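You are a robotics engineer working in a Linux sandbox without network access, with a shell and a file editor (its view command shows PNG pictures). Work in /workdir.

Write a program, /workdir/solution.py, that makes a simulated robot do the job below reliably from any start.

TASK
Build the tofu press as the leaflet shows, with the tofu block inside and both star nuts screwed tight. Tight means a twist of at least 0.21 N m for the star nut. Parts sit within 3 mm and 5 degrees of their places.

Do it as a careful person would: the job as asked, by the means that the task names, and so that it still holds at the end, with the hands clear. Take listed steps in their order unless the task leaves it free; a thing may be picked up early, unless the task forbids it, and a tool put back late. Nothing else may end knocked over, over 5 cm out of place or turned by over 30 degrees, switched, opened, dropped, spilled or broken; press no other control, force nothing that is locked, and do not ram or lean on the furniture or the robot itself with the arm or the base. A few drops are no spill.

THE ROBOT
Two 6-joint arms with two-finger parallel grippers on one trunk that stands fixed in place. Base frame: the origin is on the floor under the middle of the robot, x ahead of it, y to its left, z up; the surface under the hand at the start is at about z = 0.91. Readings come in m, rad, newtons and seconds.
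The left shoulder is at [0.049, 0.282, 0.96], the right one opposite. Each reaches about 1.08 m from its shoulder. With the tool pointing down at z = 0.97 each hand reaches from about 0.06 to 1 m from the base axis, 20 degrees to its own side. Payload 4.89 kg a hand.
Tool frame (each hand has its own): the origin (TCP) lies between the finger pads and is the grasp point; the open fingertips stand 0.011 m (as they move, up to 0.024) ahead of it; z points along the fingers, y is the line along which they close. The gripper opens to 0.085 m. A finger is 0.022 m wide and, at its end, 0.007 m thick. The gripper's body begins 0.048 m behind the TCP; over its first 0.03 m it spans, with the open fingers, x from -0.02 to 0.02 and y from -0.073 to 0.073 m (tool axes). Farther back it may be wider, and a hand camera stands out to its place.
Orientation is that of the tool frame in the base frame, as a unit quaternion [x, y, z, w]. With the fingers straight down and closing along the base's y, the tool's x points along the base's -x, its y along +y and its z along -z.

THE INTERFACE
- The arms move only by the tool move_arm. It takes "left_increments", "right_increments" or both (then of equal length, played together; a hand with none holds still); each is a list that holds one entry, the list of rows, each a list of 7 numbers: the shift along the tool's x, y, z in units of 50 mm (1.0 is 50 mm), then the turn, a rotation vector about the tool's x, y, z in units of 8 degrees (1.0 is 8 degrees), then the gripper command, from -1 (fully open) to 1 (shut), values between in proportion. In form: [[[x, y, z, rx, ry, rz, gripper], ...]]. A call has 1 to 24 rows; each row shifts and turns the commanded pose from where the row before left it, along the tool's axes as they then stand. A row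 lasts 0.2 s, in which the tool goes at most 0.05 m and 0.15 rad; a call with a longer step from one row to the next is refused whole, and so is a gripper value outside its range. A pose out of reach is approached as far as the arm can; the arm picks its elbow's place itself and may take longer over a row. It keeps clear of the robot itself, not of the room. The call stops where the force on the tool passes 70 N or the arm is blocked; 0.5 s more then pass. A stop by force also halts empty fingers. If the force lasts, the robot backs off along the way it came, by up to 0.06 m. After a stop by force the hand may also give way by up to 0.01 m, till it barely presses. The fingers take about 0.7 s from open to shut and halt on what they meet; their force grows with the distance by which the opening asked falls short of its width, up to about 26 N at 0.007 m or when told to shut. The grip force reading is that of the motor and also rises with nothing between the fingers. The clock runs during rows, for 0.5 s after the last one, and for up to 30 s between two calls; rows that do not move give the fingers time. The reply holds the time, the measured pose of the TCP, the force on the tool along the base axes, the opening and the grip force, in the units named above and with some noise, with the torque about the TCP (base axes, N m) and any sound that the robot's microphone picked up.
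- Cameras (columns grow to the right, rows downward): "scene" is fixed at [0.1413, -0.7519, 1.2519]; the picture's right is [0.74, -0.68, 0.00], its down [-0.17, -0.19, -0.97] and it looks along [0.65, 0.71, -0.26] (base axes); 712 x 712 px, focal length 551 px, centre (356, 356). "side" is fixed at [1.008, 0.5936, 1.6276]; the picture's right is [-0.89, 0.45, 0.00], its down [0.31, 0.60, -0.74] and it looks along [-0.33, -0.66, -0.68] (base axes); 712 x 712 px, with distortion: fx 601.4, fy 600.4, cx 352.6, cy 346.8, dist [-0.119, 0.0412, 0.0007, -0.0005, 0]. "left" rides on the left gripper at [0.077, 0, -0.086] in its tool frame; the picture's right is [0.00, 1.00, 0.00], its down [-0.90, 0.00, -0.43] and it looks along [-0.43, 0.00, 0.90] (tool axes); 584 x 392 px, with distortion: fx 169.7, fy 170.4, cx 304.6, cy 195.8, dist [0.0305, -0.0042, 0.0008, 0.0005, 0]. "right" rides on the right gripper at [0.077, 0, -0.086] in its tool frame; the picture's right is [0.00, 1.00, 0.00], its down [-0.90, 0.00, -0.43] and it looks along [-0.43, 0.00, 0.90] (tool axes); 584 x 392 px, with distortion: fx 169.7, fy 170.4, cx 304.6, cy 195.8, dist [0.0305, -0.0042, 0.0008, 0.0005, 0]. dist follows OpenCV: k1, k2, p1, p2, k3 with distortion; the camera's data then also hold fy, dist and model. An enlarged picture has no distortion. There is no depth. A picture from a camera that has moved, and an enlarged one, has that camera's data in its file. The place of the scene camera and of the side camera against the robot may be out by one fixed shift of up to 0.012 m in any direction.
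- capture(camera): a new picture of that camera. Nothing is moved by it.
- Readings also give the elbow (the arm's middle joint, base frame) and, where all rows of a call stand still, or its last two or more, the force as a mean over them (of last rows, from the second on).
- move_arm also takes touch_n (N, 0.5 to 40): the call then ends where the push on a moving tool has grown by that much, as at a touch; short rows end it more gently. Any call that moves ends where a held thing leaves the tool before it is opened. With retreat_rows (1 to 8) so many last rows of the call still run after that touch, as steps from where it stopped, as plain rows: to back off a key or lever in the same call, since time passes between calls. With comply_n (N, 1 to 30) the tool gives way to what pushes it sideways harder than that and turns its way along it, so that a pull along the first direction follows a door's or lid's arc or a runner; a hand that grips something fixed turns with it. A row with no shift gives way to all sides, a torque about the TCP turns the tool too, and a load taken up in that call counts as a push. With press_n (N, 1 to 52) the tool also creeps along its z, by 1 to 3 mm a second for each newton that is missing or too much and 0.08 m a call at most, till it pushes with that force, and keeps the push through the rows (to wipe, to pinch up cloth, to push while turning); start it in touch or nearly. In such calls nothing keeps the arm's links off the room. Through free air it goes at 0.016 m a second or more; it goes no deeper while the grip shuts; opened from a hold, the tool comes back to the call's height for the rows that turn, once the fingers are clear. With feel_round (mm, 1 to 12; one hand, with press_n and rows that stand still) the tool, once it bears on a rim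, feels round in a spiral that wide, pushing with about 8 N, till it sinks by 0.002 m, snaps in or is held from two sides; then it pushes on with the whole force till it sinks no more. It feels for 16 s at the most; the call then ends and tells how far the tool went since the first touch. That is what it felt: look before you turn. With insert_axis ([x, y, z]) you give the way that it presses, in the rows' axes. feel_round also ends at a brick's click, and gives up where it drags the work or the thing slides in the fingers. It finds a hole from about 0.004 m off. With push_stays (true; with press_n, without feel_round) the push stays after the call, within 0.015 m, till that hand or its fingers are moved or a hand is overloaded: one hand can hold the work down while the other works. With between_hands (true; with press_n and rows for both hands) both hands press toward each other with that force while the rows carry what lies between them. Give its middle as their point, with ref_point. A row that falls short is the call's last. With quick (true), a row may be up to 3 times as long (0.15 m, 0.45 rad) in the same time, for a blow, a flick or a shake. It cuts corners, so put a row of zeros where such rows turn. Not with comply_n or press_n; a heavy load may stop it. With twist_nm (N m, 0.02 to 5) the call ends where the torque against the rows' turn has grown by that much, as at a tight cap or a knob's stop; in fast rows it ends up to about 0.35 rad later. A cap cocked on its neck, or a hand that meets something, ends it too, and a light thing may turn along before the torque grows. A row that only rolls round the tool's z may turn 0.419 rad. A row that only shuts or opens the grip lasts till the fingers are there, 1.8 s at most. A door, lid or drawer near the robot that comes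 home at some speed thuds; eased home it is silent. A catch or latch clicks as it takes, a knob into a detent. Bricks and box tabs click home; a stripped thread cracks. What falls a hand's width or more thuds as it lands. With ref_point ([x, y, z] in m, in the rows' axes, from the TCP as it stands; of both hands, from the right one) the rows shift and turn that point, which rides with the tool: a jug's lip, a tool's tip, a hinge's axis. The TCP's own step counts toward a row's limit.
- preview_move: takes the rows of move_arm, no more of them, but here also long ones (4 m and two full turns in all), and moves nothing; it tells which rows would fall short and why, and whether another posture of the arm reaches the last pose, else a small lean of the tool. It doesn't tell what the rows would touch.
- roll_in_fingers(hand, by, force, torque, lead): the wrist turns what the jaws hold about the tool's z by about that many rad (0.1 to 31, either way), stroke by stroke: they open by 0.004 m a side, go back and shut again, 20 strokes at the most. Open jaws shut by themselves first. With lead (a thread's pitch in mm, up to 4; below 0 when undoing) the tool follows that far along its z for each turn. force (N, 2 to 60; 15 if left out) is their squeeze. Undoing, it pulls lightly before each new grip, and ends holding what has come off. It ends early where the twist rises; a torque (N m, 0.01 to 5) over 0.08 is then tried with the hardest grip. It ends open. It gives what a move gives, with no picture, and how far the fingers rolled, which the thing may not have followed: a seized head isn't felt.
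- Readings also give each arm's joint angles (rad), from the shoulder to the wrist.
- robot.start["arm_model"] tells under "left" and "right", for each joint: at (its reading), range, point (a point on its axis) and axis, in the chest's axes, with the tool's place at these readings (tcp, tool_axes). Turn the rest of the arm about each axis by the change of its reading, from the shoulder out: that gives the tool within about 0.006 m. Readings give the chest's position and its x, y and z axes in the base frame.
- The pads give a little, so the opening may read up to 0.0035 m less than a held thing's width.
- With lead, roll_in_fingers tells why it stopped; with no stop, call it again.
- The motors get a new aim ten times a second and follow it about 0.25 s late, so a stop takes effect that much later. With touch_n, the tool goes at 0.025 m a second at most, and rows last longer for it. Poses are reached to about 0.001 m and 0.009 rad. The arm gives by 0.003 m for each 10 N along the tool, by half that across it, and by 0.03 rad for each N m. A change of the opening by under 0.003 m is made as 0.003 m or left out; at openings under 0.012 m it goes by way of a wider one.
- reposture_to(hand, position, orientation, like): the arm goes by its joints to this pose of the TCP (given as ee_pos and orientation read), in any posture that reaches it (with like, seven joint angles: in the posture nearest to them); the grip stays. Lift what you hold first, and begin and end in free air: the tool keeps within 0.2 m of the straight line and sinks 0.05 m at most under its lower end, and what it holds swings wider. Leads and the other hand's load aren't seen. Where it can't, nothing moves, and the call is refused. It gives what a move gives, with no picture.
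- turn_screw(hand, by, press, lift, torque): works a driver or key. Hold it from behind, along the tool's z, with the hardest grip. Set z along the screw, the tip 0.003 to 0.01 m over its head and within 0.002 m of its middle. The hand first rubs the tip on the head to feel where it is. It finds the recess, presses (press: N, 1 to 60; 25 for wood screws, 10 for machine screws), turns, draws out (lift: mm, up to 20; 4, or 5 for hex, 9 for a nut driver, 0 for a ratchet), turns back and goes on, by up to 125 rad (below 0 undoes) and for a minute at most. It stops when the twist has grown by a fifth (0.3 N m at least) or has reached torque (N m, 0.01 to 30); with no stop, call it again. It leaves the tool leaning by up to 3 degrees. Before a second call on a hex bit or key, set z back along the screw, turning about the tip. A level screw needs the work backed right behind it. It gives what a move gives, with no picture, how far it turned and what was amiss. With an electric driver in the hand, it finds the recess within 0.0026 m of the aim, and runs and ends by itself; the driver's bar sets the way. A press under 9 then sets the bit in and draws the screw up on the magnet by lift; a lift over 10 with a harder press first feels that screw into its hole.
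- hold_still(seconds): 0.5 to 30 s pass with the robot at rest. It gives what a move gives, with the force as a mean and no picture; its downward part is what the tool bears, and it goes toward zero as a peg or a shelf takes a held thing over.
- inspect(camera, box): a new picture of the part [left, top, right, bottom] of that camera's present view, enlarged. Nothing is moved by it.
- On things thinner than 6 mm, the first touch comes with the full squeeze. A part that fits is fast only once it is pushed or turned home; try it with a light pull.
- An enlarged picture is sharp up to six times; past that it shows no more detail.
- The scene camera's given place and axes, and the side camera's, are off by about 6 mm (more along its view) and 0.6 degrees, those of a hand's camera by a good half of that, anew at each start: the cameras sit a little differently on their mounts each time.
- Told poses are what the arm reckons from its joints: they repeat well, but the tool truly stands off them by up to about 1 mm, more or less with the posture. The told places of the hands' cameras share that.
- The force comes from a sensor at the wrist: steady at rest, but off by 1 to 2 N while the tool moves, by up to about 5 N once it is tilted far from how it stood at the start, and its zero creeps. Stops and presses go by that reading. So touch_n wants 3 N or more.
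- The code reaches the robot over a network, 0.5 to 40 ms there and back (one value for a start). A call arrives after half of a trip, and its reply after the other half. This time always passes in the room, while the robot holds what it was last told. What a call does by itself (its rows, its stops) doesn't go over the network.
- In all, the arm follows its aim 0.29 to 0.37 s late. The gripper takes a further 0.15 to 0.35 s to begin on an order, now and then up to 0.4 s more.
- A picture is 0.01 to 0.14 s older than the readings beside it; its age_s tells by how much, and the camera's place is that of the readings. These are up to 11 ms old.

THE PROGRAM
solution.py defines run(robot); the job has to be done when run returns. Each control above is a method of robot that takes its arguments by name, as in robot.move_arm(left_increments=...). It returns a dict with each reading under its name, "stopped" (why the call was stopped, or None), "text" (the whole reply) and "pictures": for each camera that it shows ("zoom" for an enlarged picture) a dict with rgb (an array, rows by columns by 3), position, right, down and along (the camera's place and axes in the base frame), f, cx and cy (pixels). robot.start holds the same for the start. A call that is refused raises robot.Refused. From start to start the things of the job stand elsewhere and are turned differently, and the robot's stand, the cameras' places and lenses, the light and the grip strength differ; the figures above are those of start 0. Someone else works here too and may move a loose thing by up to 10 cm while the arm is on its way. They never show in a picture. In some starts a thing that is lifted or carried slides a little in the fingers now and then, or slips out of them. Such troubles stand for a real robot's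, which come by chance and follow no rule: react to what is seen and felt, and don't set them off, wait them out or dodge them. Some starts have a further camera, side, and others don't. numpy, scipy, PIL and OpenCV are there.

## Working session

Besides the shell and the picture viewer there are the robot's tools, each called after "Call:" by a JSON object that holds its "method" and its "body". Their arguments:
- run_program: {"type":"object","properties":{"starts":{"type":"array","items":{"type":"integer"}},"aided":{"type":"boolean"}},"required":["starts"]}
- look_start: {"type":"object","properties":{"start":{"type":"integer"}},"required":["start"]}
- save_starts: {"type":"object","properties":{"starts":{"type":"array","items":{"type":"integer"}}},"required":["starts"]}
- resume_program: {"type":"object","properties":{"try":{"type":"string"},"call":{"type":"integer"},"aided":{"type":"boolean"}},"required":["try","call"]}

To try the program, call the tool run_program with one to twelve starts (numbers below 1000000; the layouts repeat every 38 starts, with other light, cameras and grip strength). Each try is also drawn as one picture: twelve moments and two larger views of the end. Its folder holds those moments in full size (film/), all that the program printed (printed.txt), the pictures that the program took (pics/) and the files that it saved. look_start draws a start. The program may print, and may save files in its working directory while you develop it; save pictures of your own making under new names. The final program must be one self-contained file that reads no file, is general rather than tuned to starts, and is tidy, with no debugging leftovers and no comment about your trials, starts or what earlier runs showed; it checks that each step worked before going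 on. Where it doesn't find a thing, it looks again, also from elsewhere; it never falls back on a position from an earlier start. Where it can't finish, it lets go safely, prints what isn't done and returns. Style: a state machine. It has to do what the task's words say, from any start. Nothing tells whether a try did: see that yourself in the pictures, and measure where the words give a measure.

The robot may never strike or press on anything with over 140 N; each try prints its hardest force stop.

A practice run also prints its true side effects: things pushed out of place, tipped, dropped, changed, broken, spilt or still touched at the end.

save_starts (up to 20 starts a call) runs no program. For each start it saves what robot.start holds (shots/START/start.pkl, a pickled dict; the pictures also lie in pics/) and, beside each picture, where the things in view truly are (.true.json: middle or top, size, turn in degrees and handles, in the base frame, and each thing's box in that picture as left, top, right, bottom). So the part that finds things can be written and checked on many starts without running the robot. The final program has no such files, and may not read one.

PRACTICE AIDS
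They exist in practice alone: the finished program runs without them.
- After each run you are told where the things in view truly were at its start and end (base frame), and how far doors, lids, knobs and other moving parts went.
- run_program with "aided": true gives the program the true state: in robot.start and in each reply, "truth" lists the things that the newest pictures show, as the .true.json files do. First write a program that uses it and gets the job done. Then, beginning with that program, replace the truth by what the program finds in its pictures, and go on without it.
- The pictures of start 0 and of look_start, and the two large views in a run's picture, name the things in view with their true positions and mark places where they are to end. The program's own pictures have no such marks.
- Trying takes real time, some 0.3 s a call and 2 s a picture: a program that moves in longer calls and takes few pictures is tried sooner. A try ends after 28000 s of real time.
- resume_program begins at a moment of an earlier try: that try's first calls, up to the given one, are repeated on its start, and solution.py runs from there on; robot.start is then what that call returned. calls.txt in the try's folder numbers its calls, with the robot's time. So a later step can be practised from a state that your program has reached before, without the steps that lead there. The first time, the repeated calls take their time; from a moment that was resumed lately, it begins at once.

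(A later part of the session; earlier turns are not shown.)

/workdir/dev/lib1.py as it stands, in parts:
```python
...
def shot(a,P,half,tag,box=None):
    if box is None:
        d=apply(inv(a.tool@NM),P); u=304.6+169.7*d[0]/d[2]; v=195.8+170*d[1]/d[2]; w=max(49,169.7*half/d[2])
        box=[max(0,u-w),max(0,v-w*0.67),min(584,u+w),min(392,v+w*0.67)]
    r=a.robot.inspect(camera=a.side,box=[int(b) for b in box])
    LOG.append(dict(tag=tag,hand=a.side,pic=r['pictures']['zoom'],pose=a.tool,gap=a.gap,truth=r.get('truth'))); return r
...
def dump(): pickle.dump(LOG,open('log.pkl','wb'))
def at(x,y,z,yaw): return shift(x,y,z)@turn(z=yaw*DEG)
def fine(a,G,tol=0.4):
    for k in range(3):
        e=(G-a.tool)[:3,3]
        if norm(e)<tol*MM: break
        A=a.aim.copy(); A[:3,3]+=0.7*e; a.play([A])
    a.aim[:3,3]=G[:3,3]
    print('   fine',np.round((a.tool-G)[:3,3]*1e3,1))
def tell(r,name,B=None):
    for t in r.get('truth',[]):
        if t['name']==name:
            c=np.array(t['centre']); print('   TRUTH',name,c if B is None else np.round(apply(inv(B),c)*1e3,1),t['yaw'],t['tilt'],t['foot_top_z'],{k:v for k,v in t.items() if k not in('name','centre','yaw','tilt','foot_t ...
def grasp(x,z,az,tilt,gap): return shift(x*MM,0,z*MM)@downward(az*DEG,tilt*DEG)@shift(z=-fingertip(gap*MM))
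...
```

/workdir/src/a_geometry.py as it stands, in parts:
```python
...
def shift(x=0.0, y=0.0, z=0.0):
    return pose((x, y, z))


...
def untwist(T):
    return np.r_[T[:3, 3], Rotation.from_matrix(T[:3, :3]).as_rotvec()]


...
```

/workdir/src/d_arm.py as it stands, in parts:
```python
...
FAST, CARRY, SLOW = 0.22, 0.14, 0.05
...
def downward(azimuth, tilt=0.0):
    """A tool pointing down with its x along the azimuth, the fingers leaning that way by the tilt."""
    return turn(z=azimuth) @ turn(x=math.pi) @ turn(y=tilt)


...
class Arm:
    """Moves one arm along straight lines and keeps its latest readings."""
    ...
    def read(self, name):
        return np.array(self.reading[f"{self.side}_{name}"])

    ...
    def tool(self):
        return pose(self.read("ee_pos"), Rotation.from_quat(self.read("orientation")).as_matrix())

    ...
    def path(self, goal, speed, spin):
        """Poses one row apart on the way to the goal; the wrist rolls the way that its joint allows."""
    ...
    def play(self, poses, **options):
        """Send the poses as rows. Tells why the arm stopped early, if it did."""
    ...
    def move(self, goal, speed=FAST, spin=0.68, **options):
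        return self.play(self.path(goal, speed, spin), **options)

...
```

Call:
{"method": "resume_program", "body": {"try": "013_start33", "call": 242, "aided": true}}

```text
start 33: the program ran to its end; ended at 536 s after 53 calls; force stops 0; side effects: none; picture: runs/015_start33/film.png
truly, at the start (base frame, m): press base middle [0.608, -0.014, 0.967], turned 46.0 degrees; long mould board middle [0.755, 0.133, 0.943], turned -133.0 degrees; short mould board middle [0.691, 0.194, 0.94], turned -133.0 degrees; long mould board middle [0.787, 0.103, 0.943], turned -133.0 degrees; short mould board middle [0.723, 0.164, 0.94], turned -133.0 degrees; drain grid middle [0.391, -0.247, 0.914], turned -151.0 degrees; tofu block middle [0.395, -0.04, 0.931], turned -131.0 degrees; pressing lid middle [0.462, -0.141, 0.926], turned -37.0 degrees; press bar middle [0.515, 0.108, 0.917], turned -135.0 degrees; star nut middle [0.357, -0.146, 0.921], turned 142.0 degrees; star nut middle [0.291, -0.166, 0.921], turned 150.0 degrees; trivet middle [0.566, -0.325, 0.919], turned -135.0 degrees; measuring jug middle [0.728, -0.162, 0.982], turned -105.0 degrees; tofu dish middle [0.395, -0.04, 0.915], turned -131.0 degrees; press leaflet middle [0.803, -0.423, 1.043], turned -135.0 degrees
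truly, at the end (base frame, m): press base middle [0.596, -0.005, 0.967], turned 55.0 degrees; long mould board middle [0.624, -0.025, 0.952], turned -125.0 degrees; short mould board middle [0.626, 0.036, 0.958], turned 145.0 degrees; long mould board middle [0.569, 0.015, 0.955], turned -125.0 degrees; short mould board middle [0.567, -0.046, 0.955], turned 145.0 degrees; tofu block middle [0.395, -0.04, 0.931], turned -131.0 degrees; pressing lid middle [0.595, -0.004, 0.955], turned 55.0 degrees; press bar middle [0.595, -0.005, 1.011], turned -125.0 degrees; star nut middle [0.357, -0.146, 0.921], turned 142.0 degrees; star nut middle [0.546, -0.075, 1.029], turned 175.0 degrees; tofu dish middle [0.395, -0.04, 0.915], turned -131.0 degrees; measuring jug middle [0.728, -0.162, 0.982], turned -105.0 degrees; kitchen scale tare button middle [0.777, 0.008, 0.929], slid to -0.0 (shut 0.0, open 0.002); trivet middle [0.566, -0.325, 0.919], turned -135.0 degrees; board rack middle [0.739, 0.149, 0.917], turned -133.0 degrees; kitchen scale middle [0.877, -0.014, 0.919], turned -135.0 degrees
truly, parts that move: kitchen scale tare button slides from 0 (shut) to 2 (open) mm: -0 at the start, -0 to -0 on the way, -0 at the end
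[-0.07  0.1  -0.09] q6 0.435 None None
  t 521.8 tool [-86.5   0.9 141.4] 179.7 gap 0.0311 33.3 F [ 2.7  3.1 10.4] M [-0.17  0.13 -0.01] q6 0.394 None None
  t 522.7 tool [-86.5   0.9 141.3] -178.4 gap 0.0308 33.7 F [ 2.   3.3 10.2] M [-0.09  0.07  0.07] q6 0.361 None None
  t 523.5 tool [-86.5   1.  141.2] -176.3 gap 0.0305 34.0 F [ 0.6  0.  11.9] M [-0.3   0.15  0.06] q6 0.325 None None
   TRUTH star nut [-269.9   88.    11. ] 142.0 0 [0.91, 0.933] {}
   TRUTH star nut [-87.2   2.  119. ] 156.0 0 [1.018, 1.041] {}
   TRUTH press base [ 0.61  -0.017  0.967] 43.0 0 [0.91, 1.025] {}
   TEXT {'stopped': None, 'time_s': 523.5}
  t 524.4 tool [-86.5   0.9 141.1] -175.2 gap 0.03 33.9 F [-1.5 -0.6 14.1] M [-0.05  0.09 -0.31] q6 0.305 None None
  t 525.2 tool [-86.5   1.  140.8] -173.6 gap 0.0297 33.8 F [ 0.7  0.8 11. ] M [-0.03  0.23 -0.69] q6 0.278 None None
  t 526.0 tool [-86.5   1.  140.7] -172.0 gap 0.03 33.7 F [ 0.4  0.6 11.1] M [-0.13  0.15 -0.91] q6 0.25 None None
  t 526.8 tool [-86.5   1.  140.7] -169.8 gap 0.03 34.3 F [-0.2  1.6 10.6] M [-0.44 -0.2  -0.7 ] q6 0.213 None None
  t 527.7 tool [-86.3   1.  140.6] -167.3 gap 0.03 33.7 F [2.  2.2 9.7] M [-0.4  -0.24 -0.22] q6 0.169 None None
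  t 528.5 tool [-86.2   1.  140.5] -165.2 gap 0.03 33.9 F [2.6 2.6 9.6] M [-0.34 -0.18 -0.38] q6 0.133 None None
   TRUTH star nut [-269.9   88.    11. ] 142.0 0 [0.91, 0.933] {}
   TRUTH star nut [-87.2   2.  119. ] 163.0 0 [1.018, 1.041] {}
   TRUTH press base [ 0.606 -0.013  0.967] 46.0 0 [0.91, 1.025] {}
   TEXT {'stopped': None, 'time_s': 528.5}
  t 529.4 tool [-86.5   1.2 140.4] -163.2 gap 0.03 34.2 F [ 0.   2.4 12.9] M [ 0.29  0.19 -0.33] q6 0.096 None None
  t 530.3 tool [-86.5   1.2 140.4] -161.4 gap 0.03 33.9 F [-1.9  0.7 10.5] M [ 0.07  0.3  -0.6 ] q6 0.065 None None
  t 531.1 tool [-86.4   1.1 140.3] -159.5 gap 0.03 33.9 F [2.7 0.  8.6] M [ 0.05  0.18 -0.48] q6 0.033 None None
  t 531.9 tool [-86.3   1.  140.3] -156.8 gap 0.0305 34.0 F [-0.9  2.9  9.5] M [-0.16 -0.45 -0.31] q6 -0.014 None None
  t 532.8 tool [-86.3   1.2 140.3] -154.9 gap 0.0305 33.5 F [3.8 2.4 7.8] M [ 0.02  0.11 -0.18] q6 -0.047 None None
  t 533.6 tool [-86.4   1.2 140.2] -153.2 gap 0.03 33.8 F [ 0.   3.  10.5] M [ 0.09  0.3  -0.37] q6 -0.079 None None
   TRUTH star nut [-269.9   88.    11. ] 142.0 0 [0.91, 0.933] {}
   TRUTH star nut [-87.2   2.  119. ] 175.0 0 [1.018, 1.041] {}
   TRUTH press base [ 0.596 -0.005  0.967] 55.0 0 [0.91, 1.025] {}
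   TEXT {'stopped': None, 'time_s': 533.6}
```

```bash
cd /workdir; cat runs/015_start33/printed.txt | cut -c1-220 | grep -v -- '-269.9'
```

```text
  t 496.0 tool [-86.8   0.7 144.4] -140.5 gap 0.03 33.8 F [0.5 0.3 0.4] M [-0.02  0.05  0.  ] q6 -0.3 None None
  t 498.1 tool [-86.9   0.6 144.4] -140.5 gap 0.03 34.3 F [-2.3 -1.6 18.4] M [-0.13  0.09  0.02] q6 -0.302 None None
  t 498.9 tool [-86.8   0.7 144.3] -141.8 gap 0.03 33.7 F [-1.2 -1.5 17.6] M [-0.04  0.19  0.38] q6 -0.278 None None
  t 499.7 tool [-86.8   0.7 144.3] -143.6 gap 0.0297 33.6 F [-0.4 -0.4 17.1] M [-0.16  0.21  0.44] q6 -0.244 None None
  t 500.5 tool [-86.8   0.7 144.3] -145.6 gap 0.0297 33.5 F [-1.5 -2.3 17.9] M [0.17 0.22 0.41] q6 -0.211 None None
  t 501.4 tool [-86.8   0.7 144.2] -147.2 gap 0.0297 34.2 F [-3.1 -1.2 19.2] M [-0.23 -0.02  0.47] q6 -0.182 None None
  t 502.2 tool [-86.8   0.7 144.2] -149.5 gap 0.0297 33.6 F [-0.5 -1.3 18.1] M [0.04 0.35 0.49] q6 -0.143 None None
  t 503.0 tool [-86.8   0.7 144.2] -151.0 gap 0.03 33.6 F [-1.  -0.6 16.7] M [-0.26 -0.03  0.6 ] q6 -0.115 None None
   TRUTH star nut [-86.5   1.2 119. ] 179.0 0 [1.018, 1.041] {}
   TRUTH press base [ 0.607 -0.014  0.967] 45.0 0 [0.91, 1.024] {}
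   TEXT {'stopped': None, 'time_s': 503.0}
  t 503.9 tool [-86.8   0.7 144.1] -153.1 gap 0.03 33.7 F [ 0.4 -0.7 17.7] M [-0.17  0.22  0.68] q6 -0.08 None None
  t 504.8 tool [-86.8   0.7 144.1] -155.0 gap 0.03 33.6 F [ 0.  -0.4 17. ] M [-0.29  0.17  0.73] q6 -0.045 None None
  t 505.6 tool [-86.8   0.7 144. ] -157.0 gap 0.03 33.5 F [-0.1  0.4 17. ] M [-0.21  0.04  0.78] q6 -0.01 None None
  t 506.5 tool [-86.7   0.7 144. ] -158.8 gap 0.03 33.5 F [-2.8 -2.1 18.9] M [ 0.11 -0.01  0.66] q6 0.019 None None
  t 507.3 tool [-86.8   0.6 143.9] -160.7 gap 0.03 34.0 F [-2.3 -1.  18. ] M [-0.16 -0.06  0.86] q6 0.054 None None
  t 508.1 tool [-86.8   0.7 143.9] -162.9 gap 0.03 34.3 F [-1.4 -0.6 18.4] M [0.08 0.   0.89] q6 0.093 None None
   TRUTH star nut [-86.5   1.2 119. ] 169.0 0 [1.018, 1.041] {}
   TRUTH press base [ 0.607 -0.014  0.967] 45.0 0 [0.91, 1.024] {}
   TEXT {'stopped': None, 'time_s': 508.1}
  t 509.0 tool [-86.8   0.6 143.8] -164.6 gap 0.0305 33.4 F [-0.3 -0.4 16.1] M [-0.39  0.04  0.85] q6 0.12 None None
  t 509.8 tool [-86.4   1.  143.7] -166.9 gap 0.0305 33.8 F [-2.7 -2.6 19.9] M [0.02 0.26 0.74] q6 0.162 None None
  t 510.6 tool [-86.5   1.  143.6] -168.5 gap 0.0305 34.2 F [-1.8 -2.1 18.9] M [-0.2   0.27  0.81] q6 0.188 None None
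  t 511.4 tool [-86.5   1.  143.6] -170.4 gap 0.0305 33.6 F [-0.6 -1.1 20. ] M [-0.26  0.23  0.99] q6 0.223 None None
  t 512.5 tool [-86.4   1.  143.5] -172.5 gap 0.0305 34.2 F [ 0.6 -0.9 16.1] M [-0.07  0.25  0.9 ] q6 0.26 None None
  t 513.3 tool [-86.3   1.2 143.4] -174.8 gap 0.0308 33.9 F [-0.5  0.1 15. ] M [ 0.01 -0.12  0.99] q6 0.298 None None
   TRUTH star nut [-86.5   1.2 119. ] 159.0 0 [1.018, 1.041] {}
   TRUTH press base [ 0.609 -0.015  0.967] 44.0 0 [0.91, 1.024] {}
   TEXT {'stopped': None, 'time_s': 513.3}
  t 514.4 tool [-86.2   1.2 143.2] -176.7 gap 0.0308 33.9 F [ 1.4 -0.4  9.6] M [-0.14 -0.05  0.57] q6 0.333 None None
  t 515.2 tool [-86.4   1.  143.1] -178.4 gap 0.0311 33.5 F [-0.3 -0.1 15.1] M [-0.27  0.12  0.98] q6 0.361 None None
  t 516.0 tool [-86.4   1.  142.9] 179.7 gap 0.0316 33.1 F [-1.  -1.1 16.6] M [-0.19  0.13  0.88] q6 0.396 None None
  t 516.9 tool [-86.3   0.9 142.6] 177.2 gap 0.0319 33.4 F [ 1.9  2.  15.9] M [-0.13  0.16  0.81] q6 0.436 None None
  t 517.7 tool [-86.5   0.7 142.2] 175.3 gap 0.0325 33.3 F [-0.9 -1.5 14.5] M [-0.15  0.14  0.86] q6 0.469 None None
  t 518.5 tool [-86.4   0.7 142. ] 173.0 gap 0.0328 34.0 F [ 1.  -0.7 12.9] M [-0.08  0.16  0.83] q6 0.511 None None
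   TRUTH star nut [-87.2   2.  119. ] 156.0 0 [1.018, 1.041] {}
   TRUTH press base [ 0.61  -0.017  0.967] 43.0 0 [0.91, 1.025] {}
   TEXT {'stopped': None, 'time_s': 518.5}
  t 519.4 tool [-86.4   0.8 141.9] 173.1 gap 0.0328 33.1 F [-0.7 -0.7 13.5] M [ 0.15  0.05 -0.08] q6 0.511 None None
  t 520.2 tool [-86.3   0.6 141.7] 175.2 gap 0.0325 33.9 F [ 0.2 -0.2 13.5] M [-0.08  0.05 -0.09] q6 0.473 None None
  t 521.0 tool [-86.4   0.8 141.6] 177.4 gap 0.0319 33.8 F [-0.3 -0.1 14.1] M [-0.07  0.1  -0.09] q6 0.435 None None
  t 521.8 tool [-86.5   0.9 141.4] 179.7 gap 0.0311 33.3 F [ 2.7  3.1 10.4] M [-0.17  0.13 -0.01] q6 0.394 None None
  t 522.7 tool [-86.5   0.9 141.3] -178.4 gap 0.0308 33.7 F [ 2.   3.3 10.2] M [-0.09  0.07  0.07] q6 0.361 None None
  t 523.5 tool [-86.5   1.  141.2] -176.3 gap 0.0305 34.0 F [ 0.6  0.  11.9] M [-0.3   0.15  0.06] q6 0.325 None None
   TRUTH star nut [-87.2   2.  119. ] 156.0 0 [1.018, 1.041] {}
   TRUTH press base [ 0.61  -0.017  0.967] 43.0 0 [0.91, 1.025] {}
   TEXT {'stopped': None, 'time_s': 523.5}
  t 524.4 tool [-86.5   0.9 141.1] -175.2 gap 0.03 33.9 F [-1.5 -0.6 14.1] M [-0.05  0.09 -0.31] q6 0.305 None None
  t 525.2 tool [-86.5   1.  140.8] -173.6 gap 0.0297 33.8 F [ 0.7  0.8 11. ] M [-0.03  0.23 -0.69] q6 0.278 None None
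  t 526.0 tool [-86.5   1.  140.7] -172.0 gap 0.03 33.7 F [ 0.4  0.6 11.1] M [-0.13  0.15 -0.91] q6 0.25 None None
  t 526.8 tool [-86.5   1.  140.7] -169.8 gap 0.03 34.3 F [-0.2  1.6 10.6] M [-0.44 -0.2  -0.7 ] q6 0.213 None None
  t 527.7 tool [-86.3   1.  140.6] -167.3 gap 0.03 33.7 F [2.  2.2 9.7] M [-0.4  -0.24 -0.22] q6 0.169 None None
  t 528.5 tool [-86.2   1.  140.5] -165.2 gap 0.03 33.9 F [2.6 2.6 9.6] M [-0.34 -0.18 -0.38] q6 0.133 None None
   TRUTH star nut [-87.2   2.  119. ] 163.0 0 [1.018, 1.041] {}
   TRUTH press base [ 0.606 -0.013  0.967] 46.0 0 [0.91, 1.025] {}
   TEXT {'stopped': None, 'time_s': 528.5}
  t 529.4 tool [-86.5   1.2 140.4] -163.2 gap 0.03 34.2 F [ 0.   2.4 12.9] M [ 0.29  0.19 -0.33] q6 0.096 None None
  t 530.3 tool [-86.5   1.2 140.4] -161.4 gap 0.03 33.9 F [-1.9  0.7 10.5] M [ 0.07  0.3  -0.6 ] q6 0.065 None None
  t 531.1 tool [-86.4   1.1 140.3] -159.5 gap 0.03 33.9 F [2.7 0.  8.6] M [ 0.05  0.18 -0.48] q6 0.033 None None
  t 531.9 tool [-86.3   1.  140.3] -156.8 gap 0.0305 34.0 F [-0.9  2.9  9.5] M [-0.16 -0.45 -0.31] q6 -0.014 None None
  t 532.8 tool [-86.3   1.2 140.3] -154.9 gap 0.0305 33.5 F [3.8 2.4 7.8] M [ 0.02  0.11 -0.18] q6 -0.047 None None
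  t 533.6 tool [-86.4   1.2 140.2] -153.2 gap 0.03 33.8 F [ 0.   3.  10.5] M [ 0.09  0.3  -0.37] q6 -0.079 None None
   TRUTH star nut [-87.2   2.  119. ] 175.0 0 [1.018, 1.041] {}
   TRUTH press base [ 0.596 -0.005  0.967] 55.0 0 [0.91, 1.025] {}
   TEXT {'stopped': None, 'time_s': 533.6}
```

```bash
cd /workdir; cat > solution.py <<'EOF'
import sys; sys.path.insert(0,'/workdir/dev')
from lib1 import *
B=at(.6082,-.0138,.91,45.82)
def txt(a): print('   TEXT',{k:v for k,v in a.reading.items() if not k.startswith(('left','right','chest','text','pictures','truth'))})
def run(robot):
    L=Arm(robot,'left'); L.opening=0
    G=grasp(0,34,0,20,10); Q=B@shift(0,-.034,.014)
    def st(tag): print(tag,'t',L.reading['time_s'],'board',np.round(untwist(inv(Q)@L.tool@inv(G))/np.r_[[MM]*3,[DEG]*3],1),'F',L.read('contact_force'),bool(L.reading['stopped']))
    for dx,dy in((0,.8),(0,1.4),(0,2.2),(0,-1.4),(0,-2.2),(.6,0),(1.2,0),(-1.2,0),(-2.0,0),(1.5,1.5)):
        H=Q@shift(dx*MM,dy*MM,.0085)@G; L.move(H,SLOW); fine(L,H); st(f'== {dx} {dy} hover')
        s=L.move(Q@shift(dx*MM,dy*MM,-.001)@G,0.01,touch_n=6); st('  down')
        if (inv(Q)@L.tool@inv(G))[2,3]>.003:
            L.play([L.aim]*3,press_n=10,feel_round=3,insert_axis=(L.aim[:3,:3].T@-UP).tolist()); st('  feel'); txt(L)
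        r=shot(L,L.tool[:3,3],.1,'x'); tell(r,'long mould board',B); tell(r,'press base')
        L.move(shift(z=.009)@L.aim,SLOW)
    dump()
EOF
```

```text
(no output)
```

Call:
{"method": "resume_program", "body": {"try": "009_start33", "call": 19, "aided": true}}

```text
start 33: the program ran to its end; ended at 208 s after 68 calls; force stops 0; side effects: tp long0 is still touched; picture: runs/016_start33/film.png
truly, at the start (base frame, m): press base middle [0.608, -0.014, 0.967], turned 46.0 degrees; long mould board middle [0.755, 0.133, 0.943], turned -133.0 degrees; short mould board middle [0.691, 0.194, 0.94], turned -133.0 degrees; long mould board middle [0.787, 0.103, 0.943], turned -133.0 degrees; short mould board middle [0.723, 0.164, 0.94], turned -133.0 degrees; drain grid middle [0.391, -0.247, 0.914], turned -151.0 degrees; tofu block middle [0.395, -0.04, 0.931], turned -131.0 degrees; pressing lid middle [0.462, -0.141, 0.926], turned -37.0 degrees; press bar middle [0.515, 0.108, 0.917], turned -135.0 degrees; star nut middle [0.357, -0.146, 0.921], turned 142.0 degrees; star nut middle [0.291, -0.166, 0.921], turned 150.0 degrees; trivet middle [0.566, -0.325, 0.919], turned -135.0 degrees; measuring jug middle [0.728, -0.162, 0.982], turned -105.0 degrees; tofu dish middle [0.395, -0.04, 0.915], turned -131.0 degrees; press leaflet middle [0.803, -0.423, 1.043], turned -135.0 degrees
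truly, at the end (base frame, m): press base middle [0.605, -0.016, 0.967], turned 46.0 degrees; long mould board middle [0.634, -0.035, 0.96], turned -134.0 degrees; short mould board middle [0.691, 0.194, 0.94], turned -133.0 degrees; long mould board middle [0.787, 0.103, 0.943], turned -133.0 degrees; short mould board middle [0.723, 0.164, 0.94], turned -133.0 degrees; drain grid middle [0.391, -0.247, 0.914], turned -151.0 degrees; tofu block middle [0.395, -0.04, 0.931], turned -131.0 degrees; pressing lid middle [0.462, -0.141, 0.926], turned -37.0 degrees; press bar middle [0.515, 0.108, 0.917], turned -135.0 degrees; star nut middle [0.357, -0.146, 0.921], turned 142.0 degrees; star nut middle [0.291, -0.166, 0.921], turned 150.0 degrees; measuring jug middle [0.728, -0.162, 0.982], turned -105.0 degrees; kitchen scale tare button middle [0.777, 0.008, 0.929], slid to -0.0 (shut 0.0, open 0.002); board rack middle [0.739, 0.149, 0.917], turned -133.0 degrees; tofu dish middle [0.395, -0.04, 0.915], turned -131.0 degrees; kitchen scale middle [0.877, -0.014, 0.919], turned -135.0 degrees
truly, parts that move: kitchen scale tare button slides from 0 (shut) to 2 (open) mm: -0 at the start, -0 to -0 on the way, -0 at the end
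False
   TEXT {'stopped': None, 'time_s': 133.3, 'the left tool went since the first touch': [-0.001, -0.002, -0.0064]}
   TRUTH long mould board [ -2.2 -35.3  42. ] -136.0 1 [0.924, 0.98] {}
   TRUTH long mould board [208.4 -46.8  33. ] -133.0 0 [0.915, 0.971] {}
   TRUTH press base [ 0.608 -0.015  0.967] 44.0 0 [0.91, 1.025] {}
   fine [ 0.4  0.2 -0.4]
== 1.2 0 hover t 137.5 board [ 0.7 -0.1  7.9  0.   1.   0.3] F [ 0.1  0.2 -0.8] False
  down t 139.3 board [-0.4 -0.1  4.4  0.1  1.3  0.3] F [0.4 0.1 0.4] True
  feel t 156.5 board [ 3.4  0.3  0.7 -0.2 -0.9 -0.1] F [ 2.5 -1.9  7.4] False
   TEXT {'stopped': None, 'time_s': 156.5, 'the left tool went since the first touch': [0.0006, 0.0014, -0.0038]}
   TRUTH long mould board [  3.5 -34.   45. ] -134.0 3 [0.924, 0.986] {}
   TRUTH long mould board [208.4 -46.8  33. ] -133.0 0 [0.915, 0.971] {}
   TRUTH press base [ 0.608 -0.014  0.967] 46.0 0 [0.91, 1.024] {}
   fine [ 0.2 -0.3  0.3]
== -1.2 0 hover t 160.7 board [-1.4  0.2  8.8  0.6  0.1 -0.1] F [ 0.8  0.1 -1.4] False
  down t 162.7 board [-1.3  0.5 -0.6  0.6  0.1 -0.1] F [0.3 0.3 0.2] False
   TRUTH long mould board [ -0.8 -33.9  44. ] -134.0 2 [0.924, 0.984] {}
   TRUTH long mould board [208.4 -46.8  33. ] -133.0 0 [0.915, 0.971] {}
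   TRUTH press base [ 0.608 -0.014  0.967] 45.0 0 [0.91, 1.024] {}
   fine [ 0.  -0.2 -0. ]
== -2.0 0 hover t 164.4 board [-2.2  0.5  8.5  0.6  0.1 -0.1] F [ 0.6  0.2 -1.1] False
  down t 166.3 board [-1.8  0.3  3.8  0.6 -0.  -0. ] F [ 0.5  0.  -0.4] True
  feel t 183.8 board [-3.1  0.4 -3.1 -0.1 -0.4  1.2] F [7.3 1.2 7.4] False
   TEXT {'stopped': None, 'time_s': 183.8, 'the left tool went since the first touch': [-0.0017, -0.0009, -0.002]}
   TRUTH long mould board [ -3.6 -33.9  42. ] -133.0 0 [0.924, 0.98] {}
   TRUTH long mould board [208.4 -46.8  33. ] -133.0 0 [0.915, 0.971] {}
   TRUTH press base [ 0.606 -0.016  0.967] 47.0 0 [0.91, 1.024] {}
   fine [-0.1 -0.6 -0.5]
== 1.5 1.5 hover t 187.9 board [ 0.5  1.4  7.9  0.3  0.5 -0.3] F [ 0.1  0.2 -1.2] False
  down t 190.0 board [ 0.5  1.6  3.2  0.2  0.  -0.1] F [0.8 0.9 1. ] True
  feel t 207.2 board [ 4.7  1.  -0.4  0.5 -2.2 -0.3] F [1.4 0.8 7.3] False
   TEXT {'stopped': None, 'time_s': 207.2, 'the left tool went since the first touch': [0.002, 0.001, -0.0039]}
   TRUTH long mould board [  3.5 -34.   45. ] -134.0 3 [0.924, 0.986] {}
   TRUTH long mould board [208.4 -46.8  33. ] -133.0 0 [0.915, 0.971] {}
   TRUTH press base [ 0.605 -0.016  0.967] 46.0 0 [0.91, 1.024] {}
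```

```bash
cd /workdir; cat runs/016_start33/printed.txt | cut -c1-320 | grep -v -e '208.4' -e fine
```

```text
== 0 0.8 hover t 30.0 board [ 0.2  0.7  8.4 -0.   0.  -0.3] F [ 0.1  0.3 -0.5] False
  down t 32.0 board [-0.2  0.2 -0.1  0.   0.1 -0.3] F [0.6 0.2 1.9] False
   TRUTH long mould board [  0.6 -34.   42. ] -135.0 0 [0.924, 0.98] {}
   TRUTH press base [ 0.608 -0.014  0.967] 46.0 0 [0.91, 1.024] {}
== 0 1.4 hover t 33.7 board [-0.1  1.   8.7 -0.   0.  -0.3] F [ 0.1  0.1 -0.8] False
  down t 35.4 board [-0.3  0.3  5.  -0.2 -0.  -0.3] F [ 1.  -0.4 -1.6] True
  feel t 53.1 board [-2.1  3.8 -0.5 -0.4 -0.2  0.1] F [6.6 0.1 6. ] False
   TEXT {'stopped': None, 'time_s': 53.1, 'the left tool went since the first touch': [-0.0039, 0.001, -0.0005]}
   TRUTH long mould board [ -2.1 -29.7  42. ] -134.0 0 [0.924, 0.98] {}
   TRUTH press base [ 0.605 -0.012  0.967] 45.0 0 [0.91, 1.024] {}
== 0 2.2 hover t 57.2 board [-0.1  1.6  9.1  0.5  0.2 -0.7] F [ 0.   0.3 -0.4] False
  down t 59.0 board [-0.3  1.9  5.7  0.3  0.  -0.8] F [ 0.  -0.4  1.2] True
  feel t 64.9 board [-2.2  5.  -0.6  0.1  0.3 -0.8] F [0.1 0.  1.4] True
   TEXT {'stopped': 'stopped in row 3 (left hand): it sank and bears again, or is held from two sides; the commanded pose is now the measured one', 'time_s': 64.9, 'the left tool went since the first touch': [-0.0036, 0.0011, -0.006], 'stopped in row 3 (left hand)': 'it sank and bears again, or is held from two sides; 
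   TRUTH long mould board [ -1.4 -29.   42. ] -135.0 0 [0.924, 0.98] {}
   TRUTH press base [ 0.604 -0.012  0.967] 45.0 0 [0.91, 1.024] {}
== 0 -1.4 hover t 69.1 board [ 0.2 -0.7  8.9  0.3 -0.3  0.2] F [ 0.3  0.3 -0.5] False
  down t 70.8 board [-0.6 -0.9  5.6  0.2  0.1  0.1] F [0.6 0.5 1.5] True
  feel t 88.1 board [-0.9  1.9  5.  -0.  -0.2  1.2] F [-1.  -2.5  7.7] False
   TEXT {'stopped': None, 'time_s': 88.1, 'the left tool went since the first touch': [-0.0021, 0.0017, -0.0004]}
   TRUTH long mould board [ -0.7 -32.5  48. ] -133.0 0 [0.93, 0.986] {}
   TRUTH press base [ 0.604 -0.012  0.967] 45.0 0 [0.91, 1.024] {}
== 0 -2.2 hover t 91.4 board [-0.3 -2.6  8.6 -0.   0.2 -1.2] F [ 0.3  0.4 -1. ] False
  down t 93.1 board [-0.2 -2.8  5.4 -0.  -0.  -1.2] F [ 0.4 -0.2  1.1] True
  feel t 110.3 board [-1.1 -0.1  4.7 -0.2  0.1 -0.5] F [-1.8 -2.2  7.6] False
   TEXT {'stopped': None, 'time_s': 110.3, 'the left tool went since the first touch': [-0.0025, 0.0014, -0.0003]}
   TRUTH long mould board [ -0.8 -33.9  48. ] -135.0 0 [0.93, 0.986] {}
   TRUTH press base [ 0.604 -0.012  0.967] 45.0 0 [0.91, 1.024] {}
== 0.6 0 hover t 113.7 board [ 0.4  0.   8.5  0.4  0.1 -0.6] F [ 0.2  0.2 -0.5] False
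  down t 115.5 board [ 0.   0.1  4.9  0.4  0.1 -0.5] F [0.6 0.1 0.8] True
  feel t 133.3 board [-3.5 -0.4 -1.8  0.6  1.6 -1.7] F [-0.6  1.3  8.1] False
   TEXT {'stopped': None, 'time_s': 133.3, 'the left tool went since the first touch': [-0.001, -0.002, -0.0064]}
   TRUTH long mould board [ -2.2 -35.3  42. ] -136.0 1 [0.924, 0.98] {}
   TRUTH press base [ 0.608 -0.015  0.967] 44.0 0 [0.91, 1.025] {}
== 1.2 0 hover t 137.5 board [ 0.7 -0.1  7.9  0.   1.   0.3] F [ 0.1  0.2 -0.8] False
  down t 139.3 board [-0.4 -0.1  4.4  0.1  1.3  0.3] F [0.4 0.1 0.4] True
  feel t 156.5 board [ 3.4  0.3  0.7 -0.2 -0.9 -0.1] F [ 2.5 -1.9  7.4] False
   TEXT {'stopped': None, 'time_s': 156.5, 'the left tool went since the first touch': [0.0006, 0.0014, -0.0038]}
   TRUTH long mould board [  3.5 -34.   45. ] -134.0 3 [0.924, 0.986] {}
   TRUTH press base [ 0.608 -0.014  0.967] 46.0 0 [0.91, 1.024] {}
== -1.2 0 hover t 160.7 board [-1.4  0.2  8.8  0.6  0.1 -0.1] F [ 0.8  0.1 -1.4] False
  down t 162.7 board [-1.3  0.5 -0.6  0.6  0.1 -0.1] F [0.3 0.3 0.2] False
   TRUTH long mould board [ -0.8 -33.9  44. ] -134.0 2 [0.924, 0.984] {}
   TRUTH press base [ 0.608 -0.014  0.967] 45.0 0 [0.91, 1.024] {}
== -2.0 0 hover t 164.4 board [-2.2  0.5  8.5  0.6  0.1 -0.1] F [ 0.6  0.2 -1.1] False
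  down t 166.3 board [-1.8  0.3  3.8  0.6 -0.  -0. ] F [ 0.5  0.  -0.4] True
  feel t 183.8 board [-3.1  0.4 -3.1 -0.1 -0.4  1.2] F [7.3 1.2 7.4] False
   TEXT {'stopped': None, 'time_s': 183.8, 'the left tool went since the first touch': [-0.0017, -0.0009, -0.002]}
   TRUTH long mould board [ -3.6 -33.9  42. ] -133.0 0 [0.924, 0.98] {}
   TRUTH press base [ 0.606 -0.016  0.967] 47.0 0 [0.91, 1.024] {}
== 1.5 1.5 hover t 187.9 board [ 0.5  1.4  7.9  0.3  0.5 -0.3] F [ 0.1  0.2 -1.2] False
  down t 190.0 board [ 0.5  1.6  3.2  0.2  0.  -0.1] F [0.8 0.9 1. ] True
  feel t 207.2 board [ 4.7  1.  -0.4  0.5 -2.2 -0.3] F [1.4 0.8 7.3] False
   TEXT {'stopped': None, 'time_s': 207.2, 'the left tool went since the first touch': [0.002, 0.001, -0.0039]}
   TRUTH long mould board [  3.5 -34.   45. ] -134.0 3 [0.924, 0.986] {}
   TRUTH press base [ 0.605 -0.016  0.967] 46.0 0 [0.91, 1.024] {}
```

```bash
cd /workdir; cat > solution.py <<'EOF'
import sys; sys.path.insert(0,'/workdir/dev')
from lib1 import *
def run(robot):
    L,R=Arm(robot,'left'),Arm(robot,'right')
    L.move(shift(.36,.62,1.25)@downward(math.pi))
    R.move(shift(.50,-.12,1.27)@downward(math.pi)); shot(R,None,0,'survey',box=[130,0,480,235])
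    R.move(shift(.36,-.62,1.25)@downward(math.pi))
    L.move(shift(.74,.12,1.24)@downward(math.pi,-15*DEG)); r=shot(L,None,0,'survey',box=[130,0,480,235])
    L.move(shift(.58,.10,1.27)@downward(math.pi)); r=shot(L,None,0,'survey',box=[130,0,480,235])
    dump()
EOF
```

```text
(no output)
```

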